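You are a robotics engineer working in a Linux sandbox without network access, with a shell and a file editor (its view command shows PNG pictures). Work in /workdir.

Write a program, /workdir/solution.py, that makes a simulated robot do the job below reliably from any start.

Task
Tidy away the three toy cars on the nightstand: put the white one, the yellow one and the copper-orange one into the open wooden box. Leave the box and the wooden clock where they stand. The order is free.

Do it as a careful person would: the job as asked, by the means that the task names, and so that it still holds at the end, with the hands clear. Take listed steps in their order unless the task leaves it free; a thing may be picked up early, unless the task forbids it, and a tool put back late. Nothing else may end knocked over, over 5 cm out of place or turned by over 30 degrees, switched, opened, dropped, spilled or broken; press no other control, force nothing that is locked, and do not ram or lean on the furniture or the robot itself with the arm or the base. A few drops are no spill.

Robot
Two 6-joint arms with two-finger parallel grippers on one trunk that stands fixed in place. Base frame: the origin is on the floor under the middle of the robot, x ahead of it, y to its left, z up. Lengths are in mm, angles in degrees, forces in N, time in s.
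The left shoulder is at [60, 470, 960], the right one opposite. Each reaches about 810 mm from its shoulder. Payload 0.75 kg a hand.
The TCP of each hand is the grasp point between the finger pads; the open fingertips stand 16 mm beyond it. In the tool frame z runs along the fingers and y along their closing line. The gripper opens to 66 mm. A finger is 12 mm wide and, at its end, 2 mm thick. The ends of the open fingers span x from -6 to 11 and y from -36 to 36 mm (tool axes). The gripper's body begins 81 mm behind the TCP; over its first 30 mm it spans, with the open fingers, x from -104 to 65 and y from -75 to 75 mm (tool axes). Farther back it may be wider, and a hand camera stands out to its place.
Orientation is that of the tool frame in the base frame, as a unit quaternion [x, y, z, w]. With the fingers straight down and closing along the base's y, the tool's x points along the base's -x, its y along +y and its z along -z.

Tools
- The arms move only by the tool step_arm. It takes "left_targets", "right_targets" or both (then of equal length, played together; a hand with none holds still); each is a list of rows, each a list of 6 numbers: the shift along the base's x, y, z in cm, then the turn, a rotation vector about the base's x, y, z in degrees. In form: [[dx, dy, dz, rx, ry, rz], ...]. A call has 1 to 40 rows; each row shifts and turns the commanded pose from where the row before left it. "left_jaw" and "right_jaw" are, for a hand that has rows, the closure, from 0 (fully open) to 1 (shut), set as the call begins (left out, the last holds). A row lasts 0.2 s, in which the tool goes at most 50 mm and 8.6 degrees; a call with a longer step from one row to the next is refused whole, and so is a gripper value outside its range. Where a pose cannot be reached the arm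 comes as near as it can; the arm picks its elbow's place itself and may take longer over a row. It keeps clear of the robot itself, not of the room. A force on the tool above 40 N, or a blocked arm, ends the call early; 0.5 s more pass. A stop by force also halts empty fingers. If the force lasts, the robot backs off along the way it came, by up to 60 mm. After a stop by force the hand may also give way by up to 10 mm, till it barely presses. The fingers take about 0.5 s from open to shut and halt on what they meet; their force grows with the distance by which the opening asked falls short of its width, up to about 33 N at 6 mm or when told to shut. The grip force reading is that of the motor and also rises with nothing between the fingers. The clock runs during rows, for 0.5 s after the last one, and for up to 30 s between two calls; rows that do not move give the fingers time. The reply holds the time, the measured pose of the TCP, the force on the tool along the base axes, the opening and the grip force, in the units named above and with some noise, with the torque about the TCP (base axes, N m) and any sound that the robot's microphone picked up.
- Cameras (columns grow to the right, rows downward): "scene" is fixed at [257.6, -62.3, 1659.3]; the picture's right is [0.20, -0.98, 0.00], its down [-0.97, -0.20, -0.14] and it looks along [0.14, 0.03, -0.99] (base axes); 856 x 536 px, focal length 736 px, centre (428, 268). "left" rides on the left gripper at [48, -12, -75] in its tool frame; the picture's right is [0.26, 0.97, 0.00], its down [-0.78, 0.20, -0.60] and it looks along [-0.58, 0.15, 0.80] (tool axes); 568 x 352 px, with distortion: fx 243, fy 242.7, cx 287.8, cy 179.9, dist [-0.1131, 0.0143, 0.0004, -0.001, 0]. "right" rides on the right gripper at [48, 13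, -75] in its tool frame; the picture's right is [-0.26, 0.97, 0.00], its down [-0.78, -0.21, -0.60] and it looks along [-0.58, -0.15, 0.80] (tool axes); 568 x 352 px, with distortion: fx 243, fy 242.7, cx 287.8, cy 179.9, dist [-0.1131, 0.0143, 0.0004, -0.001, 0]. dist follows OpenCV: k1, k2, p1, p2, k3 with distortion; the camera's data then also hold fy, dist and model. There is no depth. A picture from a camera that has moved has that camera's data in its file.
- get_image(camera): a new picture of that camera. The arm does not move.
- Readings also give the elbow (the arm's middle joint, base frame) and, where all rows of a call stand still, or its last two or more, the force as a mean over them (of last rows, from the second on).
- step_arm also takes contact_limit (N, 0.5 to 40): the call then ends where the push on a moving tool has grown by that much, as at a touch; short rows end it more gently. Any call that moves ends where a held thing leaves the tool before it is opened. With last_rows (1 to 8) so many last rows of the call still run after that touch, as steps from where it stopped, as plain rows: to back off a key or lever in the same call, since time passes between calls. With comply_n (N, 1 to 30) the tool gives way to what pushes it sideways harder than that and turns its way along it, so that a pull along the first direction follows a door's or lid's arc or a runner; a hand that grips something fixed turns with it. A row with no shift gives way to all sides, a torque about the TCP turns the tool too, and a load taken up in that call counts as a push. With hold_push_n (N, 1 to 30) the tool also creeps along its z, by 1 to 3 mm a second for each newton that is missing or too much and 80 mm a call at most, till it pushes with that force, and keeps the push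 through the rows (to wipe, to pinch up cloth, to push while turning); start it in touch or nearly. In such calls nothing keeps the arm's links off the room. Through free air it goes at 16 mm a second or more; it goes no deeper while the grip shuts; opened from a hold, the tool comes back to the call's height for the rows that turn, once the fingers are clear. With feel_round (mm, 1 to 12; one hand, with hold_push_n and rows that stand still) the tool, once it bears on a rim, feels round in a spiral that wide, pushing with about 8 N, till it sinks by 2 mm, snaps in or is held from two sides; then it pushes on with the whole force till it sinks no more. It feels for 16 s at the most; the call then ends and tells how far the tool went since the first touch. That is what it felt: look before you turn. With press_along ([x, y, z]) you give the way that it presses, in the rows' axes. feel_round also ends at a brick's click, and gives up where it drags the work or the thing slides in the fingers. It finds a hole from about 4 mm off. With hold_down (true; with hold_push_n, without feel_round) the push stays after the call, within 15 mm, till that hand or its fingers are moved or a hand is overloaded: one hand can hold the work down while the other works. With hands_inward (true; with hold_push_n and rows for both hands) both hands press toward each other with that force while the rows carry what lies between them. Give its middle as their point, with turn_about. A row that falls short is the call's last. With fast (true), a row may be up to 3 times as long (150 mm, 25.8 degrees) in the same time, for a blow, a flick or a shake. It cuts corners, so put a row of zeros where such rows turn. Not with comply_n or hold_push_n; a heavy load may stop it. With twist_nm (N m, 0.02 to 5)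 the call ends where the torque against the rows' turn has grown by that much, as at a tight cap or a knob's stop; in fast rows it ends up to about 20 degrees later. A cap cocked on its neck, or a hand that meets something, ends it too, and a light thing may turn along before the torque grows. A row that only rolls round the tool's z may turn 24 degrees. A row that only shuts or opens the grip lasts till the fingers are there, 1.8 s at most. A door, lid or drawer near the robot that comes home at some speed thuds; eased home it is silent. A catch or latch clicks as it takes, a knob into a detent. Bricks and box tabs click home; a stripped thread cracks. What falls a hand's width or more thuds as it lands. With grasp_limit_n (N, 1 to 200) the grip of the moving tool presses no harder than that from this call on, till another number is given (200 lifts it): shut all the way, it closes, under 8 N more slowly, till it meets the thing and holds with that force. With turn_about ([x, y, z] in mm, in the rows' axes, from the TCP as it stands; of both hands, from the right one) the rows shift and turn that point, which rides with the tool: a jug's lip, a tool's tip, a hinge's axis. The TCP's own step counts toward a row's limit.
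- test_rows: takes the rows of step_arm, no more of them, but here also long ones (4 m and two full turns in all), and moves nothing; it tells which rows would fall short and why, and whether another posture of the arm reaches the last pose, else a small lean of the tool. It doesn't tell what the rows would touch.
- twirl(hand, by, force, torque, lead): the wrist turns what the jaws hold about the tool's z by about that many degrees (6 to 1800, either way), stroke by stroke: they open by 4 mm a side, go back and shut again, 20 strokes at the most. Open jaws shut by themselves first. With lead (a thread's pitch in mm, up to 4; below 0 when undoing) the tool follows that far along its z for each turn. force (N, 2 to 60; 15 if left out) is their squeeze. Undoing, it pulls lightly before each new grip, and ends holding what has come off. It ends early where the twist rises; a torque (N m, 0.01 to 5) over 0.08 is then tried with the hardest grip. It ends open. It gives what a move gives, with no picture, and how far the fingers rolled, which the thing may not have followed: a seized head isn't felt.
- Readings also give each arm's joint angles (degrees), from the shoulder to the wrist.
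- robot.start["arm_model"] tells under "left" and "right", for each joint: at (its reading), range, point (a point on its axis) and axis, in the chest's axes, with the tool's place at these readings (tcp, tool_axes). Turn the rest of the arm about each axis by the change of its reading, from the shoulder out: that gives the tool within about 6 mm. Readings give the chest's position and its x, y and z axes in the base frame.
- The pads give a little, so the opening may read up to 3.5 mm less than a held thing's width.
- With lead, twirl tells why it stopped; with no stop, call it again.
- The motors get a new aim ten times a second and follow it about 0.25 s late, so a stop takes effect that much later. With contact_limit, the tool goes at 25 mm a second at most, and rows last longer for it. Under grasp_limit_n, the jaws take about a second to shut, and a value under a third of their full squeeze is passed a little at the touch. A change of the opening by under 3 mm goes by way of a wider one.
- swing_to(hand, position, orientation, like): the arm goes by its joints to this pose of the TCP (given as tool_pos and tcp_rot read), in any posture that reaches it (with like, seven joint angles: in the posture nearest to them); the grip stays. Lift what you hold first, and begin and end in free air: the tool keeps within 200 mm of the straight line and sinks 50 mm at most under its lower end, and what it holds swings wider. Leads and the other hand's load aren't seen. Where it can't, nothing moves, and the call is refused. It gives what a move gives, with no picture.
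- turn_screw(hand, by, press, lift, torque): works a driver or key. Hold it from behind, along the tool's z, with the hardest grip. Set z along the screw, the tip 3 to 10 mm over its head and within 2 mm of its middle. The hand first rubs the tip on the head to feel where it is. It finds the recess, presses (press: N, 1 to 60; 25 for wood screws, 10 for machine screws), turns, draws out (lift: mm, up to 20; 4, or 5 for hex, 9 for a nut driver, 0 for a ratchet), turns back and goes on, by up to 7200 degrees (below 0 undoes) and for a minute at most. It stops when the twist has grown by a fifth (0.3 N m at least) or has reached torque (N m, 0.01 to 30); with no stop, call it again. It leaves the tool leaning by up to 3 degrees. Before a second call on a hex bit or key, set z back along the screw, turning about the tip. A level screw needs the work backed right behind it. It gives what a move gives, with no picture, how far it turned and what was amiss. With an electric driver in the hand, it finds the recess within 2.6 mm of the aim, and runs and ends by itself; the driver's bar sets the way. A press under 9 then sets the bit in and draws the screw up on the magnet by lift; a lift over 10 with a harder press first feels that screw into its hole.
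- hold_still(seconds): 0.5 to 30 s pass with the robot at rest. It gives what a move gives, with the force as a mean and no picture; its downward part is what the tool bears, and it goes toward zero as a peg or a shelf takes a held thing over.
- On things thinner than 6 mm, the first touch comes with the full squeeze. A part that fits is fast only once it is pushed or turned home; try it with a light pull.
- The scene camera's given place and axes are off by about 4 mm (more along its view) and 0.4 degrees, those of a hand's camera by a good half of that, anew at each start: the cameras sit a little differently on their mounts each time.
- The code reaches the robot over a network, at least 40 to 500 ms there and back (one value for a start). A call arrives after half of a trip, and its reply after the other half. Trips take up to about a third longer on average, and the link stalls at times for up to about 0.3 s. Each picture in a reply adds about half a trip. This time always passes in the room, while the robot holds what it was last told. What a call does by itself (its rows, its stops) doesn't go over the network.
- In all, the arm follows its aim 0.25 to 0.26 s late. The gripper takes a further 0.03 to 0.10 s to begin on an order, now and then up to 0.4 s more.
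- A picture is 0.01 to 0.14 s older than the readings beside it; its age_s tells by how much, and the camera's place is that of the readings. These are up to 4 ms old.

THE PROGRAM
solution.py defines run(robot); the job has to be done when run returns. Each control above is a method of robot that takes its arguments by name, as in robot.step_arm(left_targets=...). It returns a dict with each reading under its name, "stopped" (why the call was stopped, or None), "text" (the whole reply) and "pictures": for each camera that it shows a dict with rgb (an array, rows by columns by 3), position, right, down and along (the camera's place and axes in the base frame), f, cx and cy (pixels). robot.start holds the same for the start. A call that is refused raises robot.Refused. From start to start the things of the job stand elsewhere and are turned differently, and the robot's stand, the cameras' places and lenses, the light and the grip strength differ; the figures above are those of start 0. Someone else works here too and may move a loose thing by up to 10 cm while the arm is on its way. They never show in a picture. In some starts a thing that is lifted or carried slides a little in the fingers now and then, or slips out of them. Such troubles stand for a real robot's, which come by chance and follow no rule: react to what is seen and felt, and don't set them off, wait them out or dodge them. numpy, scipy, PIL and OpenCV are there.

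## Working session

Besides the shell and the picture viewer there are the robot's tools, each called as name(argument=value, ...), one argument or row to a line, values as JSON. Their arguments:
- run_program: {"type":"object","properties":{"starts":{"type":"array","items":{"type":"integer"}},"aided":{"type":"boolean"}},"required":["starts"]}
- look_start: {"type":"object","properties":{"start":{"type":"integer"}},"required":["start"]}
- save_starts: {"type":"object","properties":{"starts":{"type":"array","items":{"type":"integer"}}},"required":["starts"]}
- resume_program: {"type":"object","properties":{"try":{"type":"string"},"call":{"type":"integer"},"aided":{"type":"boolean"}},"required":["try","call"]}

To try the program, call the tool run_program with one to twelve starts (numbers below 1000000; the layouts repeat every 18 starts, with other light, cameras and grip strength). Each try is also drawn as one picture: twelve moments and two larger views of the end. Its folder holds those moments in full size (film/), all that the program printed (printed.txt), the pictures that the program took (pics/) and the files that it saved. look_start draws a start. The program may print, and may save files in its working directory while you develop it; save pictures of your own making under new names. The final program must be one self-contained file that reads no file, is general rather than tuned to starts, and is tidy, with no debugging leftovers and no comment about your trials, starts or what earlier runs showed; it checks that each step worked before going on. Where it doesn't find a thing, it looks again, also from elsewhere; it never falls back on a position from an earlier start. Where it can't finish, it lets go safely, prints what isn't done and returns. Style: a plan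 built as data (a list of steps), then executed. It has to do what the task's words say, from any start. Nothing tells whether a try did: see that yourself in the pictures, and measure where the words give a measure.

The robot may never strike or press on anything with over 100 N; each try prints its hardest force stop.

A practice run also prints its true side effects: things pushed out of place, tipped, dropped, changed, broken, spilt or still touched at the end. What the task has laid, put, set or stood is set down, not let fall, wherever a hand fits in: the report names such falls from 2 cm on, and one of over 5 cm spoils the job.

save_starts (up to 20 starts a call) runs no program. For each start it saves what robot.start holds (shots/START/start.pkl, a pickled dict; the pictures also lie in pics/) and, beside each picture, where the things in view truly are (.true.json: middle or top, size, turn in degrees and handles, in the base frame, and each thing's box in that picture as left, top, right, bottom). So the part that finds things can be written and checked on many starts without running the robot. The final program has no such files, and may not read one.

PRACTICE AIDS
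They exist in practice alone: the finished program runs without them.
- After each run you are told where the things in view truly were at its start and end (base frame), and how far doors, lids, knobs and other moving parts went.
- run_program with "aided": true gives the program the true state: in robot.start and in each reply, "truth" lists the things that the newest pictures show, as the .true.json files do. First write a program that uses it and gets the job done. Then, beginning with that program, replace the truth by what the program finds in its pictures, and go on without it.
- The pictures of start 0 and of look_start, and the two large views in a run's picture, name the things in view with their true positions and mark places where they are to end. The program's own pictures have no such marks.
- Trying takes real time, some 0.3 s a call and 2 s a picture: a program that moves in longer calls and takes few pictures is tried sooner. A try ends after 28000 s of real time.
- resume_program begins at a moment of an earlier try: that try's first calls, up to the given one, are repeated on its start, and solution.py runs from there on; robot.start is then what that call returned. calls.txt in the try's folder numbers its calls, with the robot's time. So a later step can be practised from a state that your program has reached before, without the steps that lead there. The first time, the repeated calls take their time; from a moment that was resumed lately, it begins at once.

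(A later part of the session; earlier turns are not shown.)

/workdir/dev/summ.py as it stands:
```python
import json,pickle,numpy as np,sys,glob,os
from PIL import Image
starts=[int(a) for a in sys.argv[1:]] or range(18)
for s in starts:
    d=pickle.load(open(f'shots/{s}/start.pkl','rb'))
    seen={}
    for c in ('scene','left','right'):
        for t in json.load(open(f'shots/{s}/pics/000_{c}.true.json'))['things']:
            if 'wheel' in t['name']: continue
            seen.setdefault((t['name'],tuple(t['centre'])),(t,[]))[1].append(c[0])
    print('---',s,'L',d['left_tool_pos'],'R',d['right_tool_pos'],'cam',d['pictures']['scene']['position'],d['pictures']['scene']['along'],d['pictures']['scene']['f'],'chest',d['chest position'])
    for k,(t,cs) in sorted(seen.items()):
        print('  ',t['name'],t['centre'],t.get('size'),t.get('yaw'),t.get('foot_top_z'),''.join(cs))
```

```bash
cd /workdir; cat dev/lib.py dev/common.py dev/tscene.py dev/feas.py dev/exphead.py; cat solution.py; python dev/summ.py | head -60
```

```text
import glob,sys,time
for _f in sorted(glob.glob('/workdir/parts/p*.py')): exec(compile(open(_f).read(),_f,'exec'))
from common import load,save,pickle
def draw(im,view,pose,strokes,col,k=1):
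    U=(view.pixels(place(pose,strokes.reshape(-1,3))).reshape(-1,2,2)+.5)*k-.5
    for a,b in (U*16).astype(int): cv2.line(im,tuple(a.tolist()),tuple(b.tolist()),col,1,cv2.LINE_AA,4)
import json,pickle,numpy as np,cv2
def load(s):
    d=pickle.load(open(f'/workdir/shots/{s}/start.pkl','rb'))
    T={}
    for c in ('scene','left','right'):
        for t in json.load(open(f'/workdir/shots/{s}/pics/000_{c}.true.json'))['things']:
            T.setdefault((t['name'],tuple(t['centre'])),t)
    return d,list(T.values())
def proj(p,X):
    X=np.asarray(X,float)-p['position']
    x,y,z=X@p['right'],X@p['down'],X@p['along']
    x=x/z;y=y/z
    if 'dist' in p:
        k1,k2,p1,p2,k3=p['dist']; r2=x*x+y*y; g=1+k1*r2+k2*r2*r2+k3*r2**3
        x,y=x*g+2*p1*x*y+p2*(r2+2*x*x),y*g+p1*(r2+2*y*y)+2*p2*x*y
    return np.stack([p['f']*x+p['cx'],p.get('fy',p['f'])*y+p['cy']],-1)
def ortho(p,z,x0,x1,y0,y1,res=1.0):
    xs=np.arange(x1,x0,-res); ys=np.arange(y1,y0,-res)
    X,Y=np.meshgrid(xs,ys,indexing='ij')
    uv=proj(p,np.stack([X,Y,np.full_like(X,z)],-1)).astype(np.float32)
    return cv2.remap(p['rgb'],uv[...,0],uv[...,1],cv2.INTER_LINEAR)
def save(name,im): cv2.imwrite('/workdir/dev/'+name,np.ascontiguousarray(im[...,::-1]))
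from lib import *
import os
def J(d,h): return np.delete(d[h+'_joint angles'],2)*([-1,1,1,-1,1,-1] if h=='left' else 1)
def one(s):
    d,T=load(s); v=View(d['pictures']['scene']); g=lambda n:[t for t in T if n in t['name']]
    for h in('left','right'): v.cover_balls(*Arm(h,d).balls(J(d,h),66))
    t0=time.time(); w,ls,ss=find_room(v); L=g('pend')[0]; t1=time.time()
    St=standing(*L['centre'][:2],0,L['yaw']+90)@shift(-10,-49)
    e=lambda P,c,yaw,per:f"{np.hypot(*(P[:2,3]-c[:2])):3.0f}/{wrap(yaw_of(P)-yaw,per):4.0f}"
    out=f"{s:3d} lamp {ls:.2f} {e(w.lamp,L['centre'],L['yaw']+85.7,20)} stand {ss:.2f} {e(w.stand,St[:3,3],yaw_of(St),360)}"
    cover_lamp(v,w.lamp); v.wood=wood_colour(v,w); b,sc=find_box(v,w); B=g('box')[0]; out+=f" box {sc:.2f} {e(b,B['centre'],B['yaw'],180)}"; w.box=b; v.wood=wood_colour(v,w)
    k,sc=find_clock(v,w); K=g('clock'); out+=f" clock {sc:.2f} "+(e(k,K[0]['centre'],K[0]['yaw']+90,180) if K else str(local(w.stand,k[:3,3])[:2].round().astype(int)))
    t2=time.time(); im=d['pictures']['scene']['rgb'].copy()
    if sc>.3: v.cover(place(k,CLOCK_CORNERS))
    for n in PAINTS:
        c,sc=find_car(v,w,n,w.on_stand(5,0)); C=min(g('toy'),key=lambda t:np.hypot(*(c[:2,3]-t['centre'][:2])))
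        out+=f" {n[0]} {sc:.2f} {e(c,C['centre'],C['yaw'],360)}"; draw(im,v,c,strokes_along(rectangle(CAR+3,0),99),(255,0,0))
    im[v.clear==0]//=2
    draw(im,v,w.stand,strokes_along(rectangle(STAND,0),99),(0,255,0));draw(im,v,b,BOX_STROKES,(0,255,255));draw(im,v,k,block_strokes(CLOCK[:2],-100,100,99),(255,0,255))
    os.makedirs('/workdir/dev/out',exist_ok=True); save(f'out/{s}.png',im)
    return out+f" t {t1-t0:.0f} {t2-t1:.0f} {time.time()-t2:.0f}"
if __name__=='__main__':
    from multiprocessing import Pool
    cv2.setNumThreads(1)
    for o in Pool(2).imap(one,[int(a) for a in sys.argv[1:]] or range(36)): print(o,flush=True)
from common import *
import itertools,sys
def rotz(a):
    a=np.radians(a);c,s,o=np.cos(a),np.sin(a),np.zeros_like(a);return np.stack([c,-s,o,s,c,o,o,o,o+1],-1).reshape(a.shape+(3,3))
def roty(a):
    a=np.radians(a);c,s,o=np.cos(a),np.sin(a),np.zeros_like(a);return np.stack([c,o,s,o,o+1,o,-s,o,c],-1).reshape(a.shape+(3,3))
DOWN=np.diag([-1.,1,-1])
def ik(h,P,R):
    s=-1 if h=='left' else 1
    S=np.array([60,-470*s,960.]); Z=R[:,:,2]; W=P-199.7*Z; D=W-S
    az=np.arctan2(D[:,1],D[:,0]); r=np.hypot(D[:,0],D[:,1]); d=np.hypot(r,D[:,2]); L1=np.hypot(59.55,300)
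    a=np.arccos(np.clip((L1**2+d*d-9e4)/(2*L1*d),-1,1)); el=np.arctan2(D[:,2],r)+a
    out=np.stack([np.cos(az),np.sin(az),0*az],-1); side=np.stack([-np.sin(az),np.cos(az),0*az],-1)
    E=S+L1*(np.cos(el)[:,None]*out+np.sin(el)[:,None]*[0,0,1]); F=W-E; F/=np.linalg.norm(F,axis=1)[:,None]
    q2=90-np.degrees(el)-11.23; q4=90-q2-np.degrees(np.arcsin(F[:,2]))
    A=np.cross(F,Z); q6=np.degrees(np.arctan2(np.linalg.norm(A,axis=1),(F*Z).sum(1))); A/=np.linalg.norm(A,axis=1)[:,None]
    q5=np.degrees(np.arctan2((np.cross(side,A)*F).sum(1),(side*A).sum(1)))
    q7=np.degrees(np.arctan2((np.cross(A,R[:,:,1])*Z).sum(1),(A*R[:,:,1]).sum(1)))
    ok=(d<598)&(q2<66)&(q6>15)&(q6<120)&(abs(q5)<120)&(abs(q7)<165)
    return S,E,W,F,A,Z,ok,np.stack([np.degrees(az)*s,q2,q4,q5*s,q6,q7*s],-1)
def toolspheres(gap):
    L=[(-82,0,-103,33),(-48,0,-112,18),(53,13,-82,12),(53,-13,-82,12),(0,0,-125,30)]
    for y in(-57,-28,0,28,57):
        w=8 if abs(y)>50 else 16
        L+=[(w,y,-94,19),(-w,y,-94,19)]
    for sg in(-1,1):
        for z in(13,5,-5,-17,-30,-44,-60):
            t=min(2+(16-z)*.4,28); w=min(6+(16-z)*.28,27); r=max(t/2,2.5)
            L+=[(sx*max(w-r,0),sg*(gap/2+t/2),z,r) for sx in(-1,1)]
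    return np.array(L,float)
def spheres(h,P,R,gap):
    S,E,W,F,A,Z,ok,q=ik(h,P,R); T=toolspheres(gap)
    pts=[P[:,None]+np.einsum('nij,kj->nki',R,T[:,:3])]; rad=[T[:,3]]
    for f,a,r in[(-300,0,45),(-250,0,32),(-210,0,27),(-170,0,27),(-135,0,30),(-85,20,26),(-85,-20,26),(-50,20,26),(-50,-20,26),(-20,8,26),(-20,-8,26),(0,8,25),(0,-8,25)]:
        pts.append((W+f*F+a*A)[:,None]);rad.append([r])
    for z in(25,55): pts.append((W+z*Z)[:,None]);rad.append([30])
    return np.concatenate(pts,1),np.concatenate(rad),ok,q
def boxsdf(X,c,yaw,half):
    q=np.abs((X-c)@rotz(np.array(float(yaw))))-half
    return np.linalg.norm(np.maximum(q,0),axis=-1)+np.minimum(q.max(-1),0)
def lampsdf(X,c):
    r=np.linalg.norm(X[...,:2]-c,axis=-1); z=X[...,2]
    a=np.array([97,1005.]);b=np.array([158,1146.]);e=(b-a)/np.linalg.norm(b-a)
    t=np.clip((r-a[0])*e[0]+(z-a[1])*e[1],0,np.linalg.norm(b-a))
    dside=np.hypot(r-a[0]-t*e[0],z-a[1]-t*e[1]); sg=(r-a[0])*e[1]-(z-a[1])*e[0]
    d=np.where(r<97,np.maximum(1005-z,sg),np.where(sg>0,dside,np.where(z>1146,r-158,sg)))
    return np.where(z>1146,r-158,d)
def opensdf(X,c,yaw):
    q=np.abs((X-c)@rotz(np.array(float(yaw))))[...,:2]-[65,107]
    d=np.abs(np.linalg.norm(np.maximum(q,0),axis=-1)+np.minimum(q.max(-1),0))-5; v=X[...,2]-757
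    return np.hypot(np.maximum(d,0),np.maximum(v,0))+np.minimum(np.maximum(d,v),0)
CLK={0:(666,-320),1:(616,-400),6:(666,-330),9:(680,90)}
def world(s):
    d,T=load(s); g=lambda n:[t for t in T if n in t['name']]
    L=g('pend')[0]; B=g('box')[0]; K=g('clock'); K=K[0]['centre'] if K else [*CLK[s],791]
    n=rotz(np.array(L['yaw']+90.))[:,0]
    def clear(X,rad,others):
        r={'lamp':lampsdf(X,L['centre'][:2]),'box':opensdf(X,B['centre'],B['yaw']),'clock':boxsdf(X,K,L['yaw'],[65,30,100]),'wall':185-(X-L['centre'])@n}
        for i,c in enumerate(others): r[f'car{i}']=boxsdf(X,np.array(c['centre'])-[0,0,2],c['yaw'],[36,14,10])+8
        return {k:(v-rad).min(1) for k,v in r.items()}
    return g('toy'),B,clear
if __name__=='__main__':
  tilts=np.arange(-40,41,10.)
  for s in range(18):
    cars,B,clear=world(s); print('=== start',s)
    for h in('left','right'):
        g=np.array(list(itertools.product(np.arange(-30,31,10.),np.arange(-75,76,15.),np.arange(0,360,15.),tilts)))
        Rb=rotz(np.array(float(B['yaw']))); P=np.c_[g[:,:2],np.full(len(g),717.)]@Rb.T+[*B['centre'][:2],0]
        R=rotz(g[:,2]+B['yaw'])@roty(-g[:,3])@DOWN
        ex=np.abs(rotz(g[:,2])[:,:2,:2])@[36,14]; fit=(np.array([60,102])-np.abs(g[:,:2])-ex).min(1)
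        m=fit>8; g,P,R,fit=g[m],P[m],R[m],fit[m]
        sc=fit+10
        for dz in(0,40,75):
            X,rad,ok,q=spheres(h,P+[0,0,dz],R,40); c=clear(X,rad,[]); c['box']=c['box']+10
            sc=np.minimum(sc,np.where(ok,np.min(list(c.values()),0),-99))
        print(h[0],'place',' '.join(f"{int(t)}:{sc[g[:,3]==t].max():4.0f}({(sc[g[:,3]==t]>20).sum()})" for t in tilts))
        for c in cars:
            g2=np.array(list(itertools.product([0,180.],tilts))); R=rotz(g2[:,0]+c['yaw'])@roty(-g2[:,1])@DOWN; sc=np.full(len(g2),99.)
            for dz in(0,40):
                X,rad,ok,q=spheres(h,np.tile([*c['centre'][:2],708.+dz],(len(g2),1)),R,50); cl=clear(X,rad,[o for o in cars if o is not c]);cl['box']=cl['box']+8
                sc=np.minimum(sc,np.where(ok,np.min(list(cl.values()),0),-99))
            if sc.max()>0: print('   car',c['centre'][:2],' '.join(f'{v:3.0f}' if v>-99 else '  .' for v in sc.reshape(2,-1).max(0)))
import numpy as np, pickle
from scipy.spatial.transform import Rotation as Rot
DOWN=np.diag([-1.,1,-1])
def tool(yaw,tilt=0):
    # yaw: direction of tool -x ; tilt>0: fingers point forward (toward tool -x)
    return Rot.from_euler('z',yaw,degrees=True).as_matrix()@Rot.from_euler('y',-tilt,degrees=True).as_matrix()@DOWN
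class Ex:
    def __init__(s,robot):
        s.r=robot; s.last=robot.start; s.log=[('start',robot.start)]
        s.cmd={h:s.pose(h) for h in('left','right')}
    def pose(s,h):
        return np.array(s.last[h+'_tool_pos'],float),Rot.from_quat(s.last[h+'_tcp_rot']).as_matrix()
    def note(s,tag,r,h=None):
        if 'left_tool_pos' in r: s.last=r
        s.log.append((tag,r))
        if h:
            p,R=s.pose(h); cp,cR=s.cmd[h]
            print(tag,'t',r['t'],'stop',r['stopped'],'pos',p,'err',(p-cp).round(1),np.degrees(Rot.from_matrix(R@cR.T).as_rotvec()).round(1),'F',r[h+'_force'],'gap',r[h+'_finger_gap'],r[h+'_grip_force'],list(r.get('pictures',{})))
        return r
    def go(s,h,p,R=None,jaw=None,step=25,still=2,tag='go',**kw):
        cp,cR=s.cmd[h]; R=cR if R is None else R; p=np.array(p,float)
        rv=np.degrees(Rot.from_matrix(R@cR.T).as_rotvec())
        n=int(max(1,np.ceil(np.linalg.norm(p-cp)/step),np.ceil(np.linalg.norm(rv)/7)))
        rows=[list((p-cp)/10/n)+list(rv/n)]*n+[[0]*6]*still
        a={h+'_targets':rows}
        if jaw is not None:a[h+'_jaw']=jaw
        r=s.r.step_arm(**a,**kw); s.cmd[h]=(p,R)
        return s.note(tag,r,h)
    def pic(s,c,tag='pic'):
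        r=s.r.get_image(camera=c); s.log.append((tag,r)); return r
    def save(s): pickle.dump(s.log,open('log.pkl','wb'))
import numpy as np, pickle
from scipy.spatial.transform import Rotation as Rot
DOWN=np.diag([-1.,1,-1])
def tool(yaw,tilt=0):
    # yaw: direction of tool -x ; tilt>0: fingers point forward (toward tool -x)
    return Rot.from_euler('z',yaw,degrees=True).as_matrix()@Rot.from_euler('y',-tilt,degrees=True).as_matrix()@DOWN
class Ex:
    def __init__(s,robot):
        s.r=robot; s.last=robot.start; s.log=[('start',robot.start)]
        s.cmd={h:s.pose(h) for h in('left','right')}
    def pose(s,h):
        return np.array(s.last[h+'_tool_pos'],float),Rot.from_quat(s.last[h+'_tcp_rot']).as_matrix()
    def note(s,tag,r,h=None):
        if 'left_tool_pos' in r: s.last=r
        s.log.append((tag,r))
        if h:
            p,R=s.pose(h); cp,cR=s.cmd[h]
            print(tag,'t',r['t'],'stop',r['stopped'],'pos',p,'err',(p-cp).round(1),np.degrees(Rot.from_matrix(R@cR.T).as_rotvec()).round(1),'F',r[h+'_force'],'gap',r[h+'_finger_gap'],r[h+'_grip_force'],list(r.get('pictures',{})))
        return r
    def go(s,h,p,R=None,jaw=None,step=25,still=2,tag='go',**kw):
        cp,cR=s.cmd[h]; R=cR if R is None else R; p=np.array(p,float)
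        rv=np.degrees(Rot.from_matrix(R@cR.T).as_rotvec())
        n=int(max(1,np.ceil(np.linalg.norm(p-cp)/step),np.ceil(np.linalg.norm(rv)/7)))
        rows=[list((p-cp)/10/n)+list(rv/n)]*n+[[0]*6]*still
        a={h+'_targets':rows}
        if jaw is not None:a[h+'_jaw']=jaw
        r=s.r.step_arm(**a,**kw); s.cmd[h]=(p,R)
        return s.note(tag,r,h)
    def pic(s,c,tag='pic'):
        r=s.r.get_image(camera=c); s.log.append((tag,r)); return r
    def save(s): pickle.dump(s.log,open('log.pkl','wb'))
def rz(a): c,s=np.cos(a),np.sin(a); return np.array([[c,-s,0],[s,c,0],[0,0,1.]])
def ry(a): c,s=np.cos(a),np.sin(a); return np.array([[c,0,s],[0,1,0],[-s,0,c]])
def rx(a): c,s=np.cos(a),np.sin(a); return np.array([[1,0,0],[0,c,-s],[0,s,c]])
def fk(h,q):
    s=-1 if h=='left' else 1
    q1,q2,q4,q5,q6,q7=np.radians(q)
    S=np.array([60,-470*s,960.])
    R1=rz(s*q1)@ry(q2); E=S+R1@[59.55,0,300]
    R3=R1@ry(q4-np.pi/2)@rx(s*q5); W=E+R3@[300,0,0]
    R5=R3@ry(q6)@rx(s*q7)
    return W+R5@[199.7,0,0],R5@np.array([[0,0,1],[0,1,0],[-1,0,0.]])
def ikn(h,p,R,q):
    from scipy.optimize import least_squares
    def f(q):
        a,b=fk(h,q); return np.r_[a-p,200*Rot.from_matrix(b@R.T).as_rotvec()]
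    return least_squares(f,q).x
def run(robot):
    e=Ex(robot); rng=np.random.default_rng(1); data=[]
    J=lambda h:np.delete(e.last[h+'_joint angles'],2)
    try:
        e.go('right',[350,-400,960],tool(0)); e.go('left',[330,180,930],tool(0))
        for h,bases in(('left',[([330,180,850],tool(-30,10)),([480,130,840],tool(-40,30))]),('right',[([340,-400,850],tool(30,0)),([300,-120,850],tool(50,25))])):
            for p,R in bases:
                e.go(h,p,R); q0=ikn(h,np.array(p),R,J(h)); q=q0.copy()
                for k in range(22):
                    amp=[2.5,2.5,0.6,0.6][k%4]
                    qn=(q0 if k%4<2 else q)+rng.uniform(-1,1,6)*amp*[1,1,1,3,2,4]
                    P,RR=fk(h,qn); e.go(h,P,RR,step=10,still=1 if k%2 else 0,tag='j')
                    data.append((h,q.copy(),qn.copy(),J(h),e.last[h+'_force'])); q=qn
    finally:
        e.save(); pickle.dump(data,open('j.pkl','wb')); print('\n'*40)
--- 0 L [287.2, 38.7, 1046.6] R [248.4, -149.8, 1052.4] cam [ 257.6  -62.3 1659.3] [ 0.1375  0.0283 -0.9901] 736.3 chest [-0.0, 0.2, 959.9]
   cage pendant [520.0, -130.0, 1248.0] [311.0, 312.0, 483.0] -90.0 [1007.0, 1490.0] slr
   toy car [396.0, 11.0, 703.0] [72.0, 28.0, 16.0] -129.0 [695.0, 711.0] slr
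   toy car [485.0, 61.0, 703.0] [72.0, 28.0, 16.0] 144.0 [695.0, 711.0] slr
   toy car [486.0, -292.0, 703.0] [72.0, 28.0, 16.0] -104.0 [695.0, 711.0] slr
   wooden box [441.0, -136.0, 724.0] [140.0, 224.0, 66.0] 80.0 [691.0, 757.0] slr
--- 1 L [352.7, 24.2, 967.0] R [214.7, -195.5, 1071.7] cam [ 227.8 -339.3 2048.7] [ 0.0324  0.1363 -0.9901] 736.3 chest [-0.1, 0.1, 960.0]
   cage pendant [470.0, -180.0, 1248.0] [311.0, 312.0, 483.0] -90.0 [1007.0, 1490.0] slr
   toy car [337.0, -470.0, 703.0] [72.0, 28.0, 16.0] 93.0 [695.0, 711.0] slr
   toy car [353.0, -10.0, 703.0] [72.0, 28.0, 16.0] -10.0 [695.0, 711.0] slr
   toy car [444.0, 5.0, 703.0] [72.0, 28.0, 16.0] -77.0 [695.0, 711.0] slr
   wooden box [370.0, -206.0, 724.0] [140.0, 224.0, 66.0] 20.0 [691.0, 757.0] slr
--- 2 L [287.3, 39.4, 1070.7] R [369.1, -386.7, 1020.0] cam [ 397.3  -70.  1708. ] [-0.1737 -0.0459 -0.9837] 736.3 chest [-0.1, -0.0, 959.9]
   cage pendant [470.0, -130.0, 1248.0] [311.0, 312.0, 483.0] -90.0 [1007.0, 1490.0] slr
   toy car [353.0, 71.0, 703.0] [72.0, 28.0, 16.0] -166.0 [695.0, 711.0] slr
   toy car [356.0, -424.0, 703.0] [72.0, 28.0, 16.0] -27.0 [695.0, 711.0] slr
   toy car [411.0, 5.0, 703.0] [72.0, 28.0, 16.0] 24.0 [695.0, 711.0] slr
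   wooden box [403.0, -182.0, 724.0] [140.0, 224.0, 66.0] -73.0 [691.0, 757.0] slr
   wooden clock [554.0, -372.0, 791.0] [130.0, 60.0, 200.0] -90.0 [691.0, 891.0] slr
--- 3 L [286.3, 49.1, 1067.9] R [402.7, -389.8, 987.2] cam [  69.4 -218.  1659.5] [ 0.3485  0.1212 -0.9294] 736.3 chest [0.0, 0.3, 959.9]
   cage pendant [470.0, -130.0, 1248.0] [311.0, 312.0, 483.0] -90.0 [1007.0, 1490.0] slr
   toy car [420.0, -7.0, 703.0] [72.0, 28.0, 16.0] 172.0 [695.0, 711.0] slr
   toy car [430.0, 48.0, 703.0] [72.0, 28.0, 16.0] 12.0 [695.0, 711.0] slr
   toy car [472.0, -368.0, 703.0] [72.0, 28.0, 16.0] 113.0 [695.0, 711.0] slr
   wooden box [388.0, -157.0, 724.0] [140.0, 224.0, 66.0] -102.0 [691.0, 757.0] slr
   wooden clock [570.0, -372.0, 791.0] [130.0, 60.0, 200.0] -90.0 [691.0, 891.0] slr
--- 4 L [286.2, 48.5, 1050.7] R [368.0, -353.9, 1030.5] cam [ 278.3 -172.1 1681.6] [ 0.0449  0.0796 -0.9958] 591.8 chest [-0.3, -0.0, 959.9]
   cage pendant [470.0, -130.0, 1248.0] [311.0, 312.0, 483.0] -90.0 [1007.0, 1490.0] slr
   toy car [314.0, -33.0, 703.0] [72.0, 28.0, 16.0] 154.0 [695.0, 711.0] slr
   toy car [361.0, -384.0, 703.0] [72.0, 28.0, 16.0] -79.0 [695.0, 711.0] slr
   toy car [492.0, 70.0, 703.0] [72.0, 28.0, 16.0] -175.0 [695.0, 711.0] slr
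   wooden box [497.0, -205.0, 724.0] [140.0, 224.0, 66.0] 81.0 [691.0, 757.0] slr
   wooden clock [616.0, -401.0, 791.0] [130.0, 60.0, 200.0] -90.0 [691.0, 891.0] slr
--- 5 L [346.6, 72.7, 1019.6] R [236.6, -167.7, 944.5] cam [  90.4  -86.  1687.8] [ 0.2146 -0.0379 -0.976 ] 682.0 chest [0.0, -0.1, 960.0]
   cage pendant [470.0, -130.0, 1248.0] [311.0, 312.0, 483.0] -90.0 [1007.0, 1490.0] slr
   toy car [300.0, 39.0, 703.0] [72.0, 28.0, 16.0] -136.0 [695.0, 711.0] slr
   toy car [437.0, -394.0, 703.0] [72.0, 28.0, 16.0] 36.0 [695.0, 711.0] slr
   toy car [466.0, 46.0, 703.0] [72.0, 28.0, 16.0] -56.0 [695.0, 711.0] slr
   wooden box [414.0, -141.0, 724.0] [140.0, 224.0, 66.0] 95.0 [691.0, 757.0] slr
   wooden clock [616.0, -327.0, 791.0] [130.0, 60.0, 200.0] -90.0 [691.0, 891.0] slr
--- 6 L [338.2, 105.9, 1034.5] R [242.2, -160.8, 997.1] cam [ 111.6 -136.9 1667.9] [ 0.3245  0.0608 -0.9439] 736.3 chest [0.0, -0.2, 960.0]
   cage pendant [520.0, -130.0, 1248.0] [311.0, 312.0, 483.0] -90.0 [1007.0, 1490.0] slr
   toy car [393.0, 9.0, 703.0] [72.0, 28.0, 16.0] 48.0 [695.0, 711.0] slr
   toy car [516.0, 77.0, 703.0] [72.0, 28.0, 16.0] -18.0 [695.0, 711.0] slr
   toy car [574.0, -287.0, 703.0] [72.0, 28.0, 16.0] 99.0 [695.0, 711.0] slr
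   wooden box [418.0, -136.0, 724.0] [140.0, 224.0, 66.0] 104.0 [691.0, 757.0] slr
--- 7 L [289.3, 24.6, 1071.3] R [454.2, -359.1, 1058.8] cam [ 598.7  -32.7 2009.6] [-0.2122 -0.0599 -0.9754] 736.3 chest [-0.1, 0.1, 960.0]
   cage pendant [470.0, -130.0, 1248.0] [311.0, 312.0, 483.0] -90.0 [1007.0, 1490.0] slr
   toy car [354.0, -84.0, 703.0] [72.0, 28.0, 16.0] 108.0 [695.0, 711.0] slr
   toy car [518.0, 57.0, 703.0] [72.0, 28.0, 16.0] -61.0 [695.0, 711.0] slr
   toy car [521.0, -307.0, 703.0] [72.0, 28.0, 16.0] -161.0 [695.0, 711.0] slr
   wooden box [514.0, -128.0, 724.0] [140.0, 224.0, 66.0] -16.0 [691.0, 757.0] slr
   wooden clock [616.0, -340.0, 791.0] [130.0, 60.0, 200.0] -90.0 [691.0, 891.0] slr
--- 8 L [350.6, 48.5, 964.5] R [383.0, -335.1, 971.3] cam [ 116.9 -399.3 1670.3] [ 0.2664  0.3495 -0.8983] 689.2 chest [0.2, 0.2, 960.0]
   cage pendant [470.0, -130.0, 1248.0] [311.0, 312.0, 483.0] -90.0 [1007.0, 1490.0] slr
   toy car [319.0, 64.0, 703.0] [72.0, 28.0, 16.0] 165.0 [695.0, 711.0] slr
   toy car [478.0, -415.0, 703.0] [72.0, 28.0, 16.0] -37.0 [695.0, 711.0] slr
   toy car [561.0, 46.0, 703.0] [72.0, 28.0, 16.0] -166.0 [695.0, 711.0] slr
   wooden box [432.0, -162.0, 724.0] [140.0, 224.0, 66.0] 116.0 [691.0, 757.0] slr
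   wooden clock [616.0, -323.0, 791.0] [130.0, 60.0, 200.0] -90.0 [691.0, 891.0] slrException ignored on flushing sys.stdout:
BrokenPipeError: [Errno 32] Broken pipe
```

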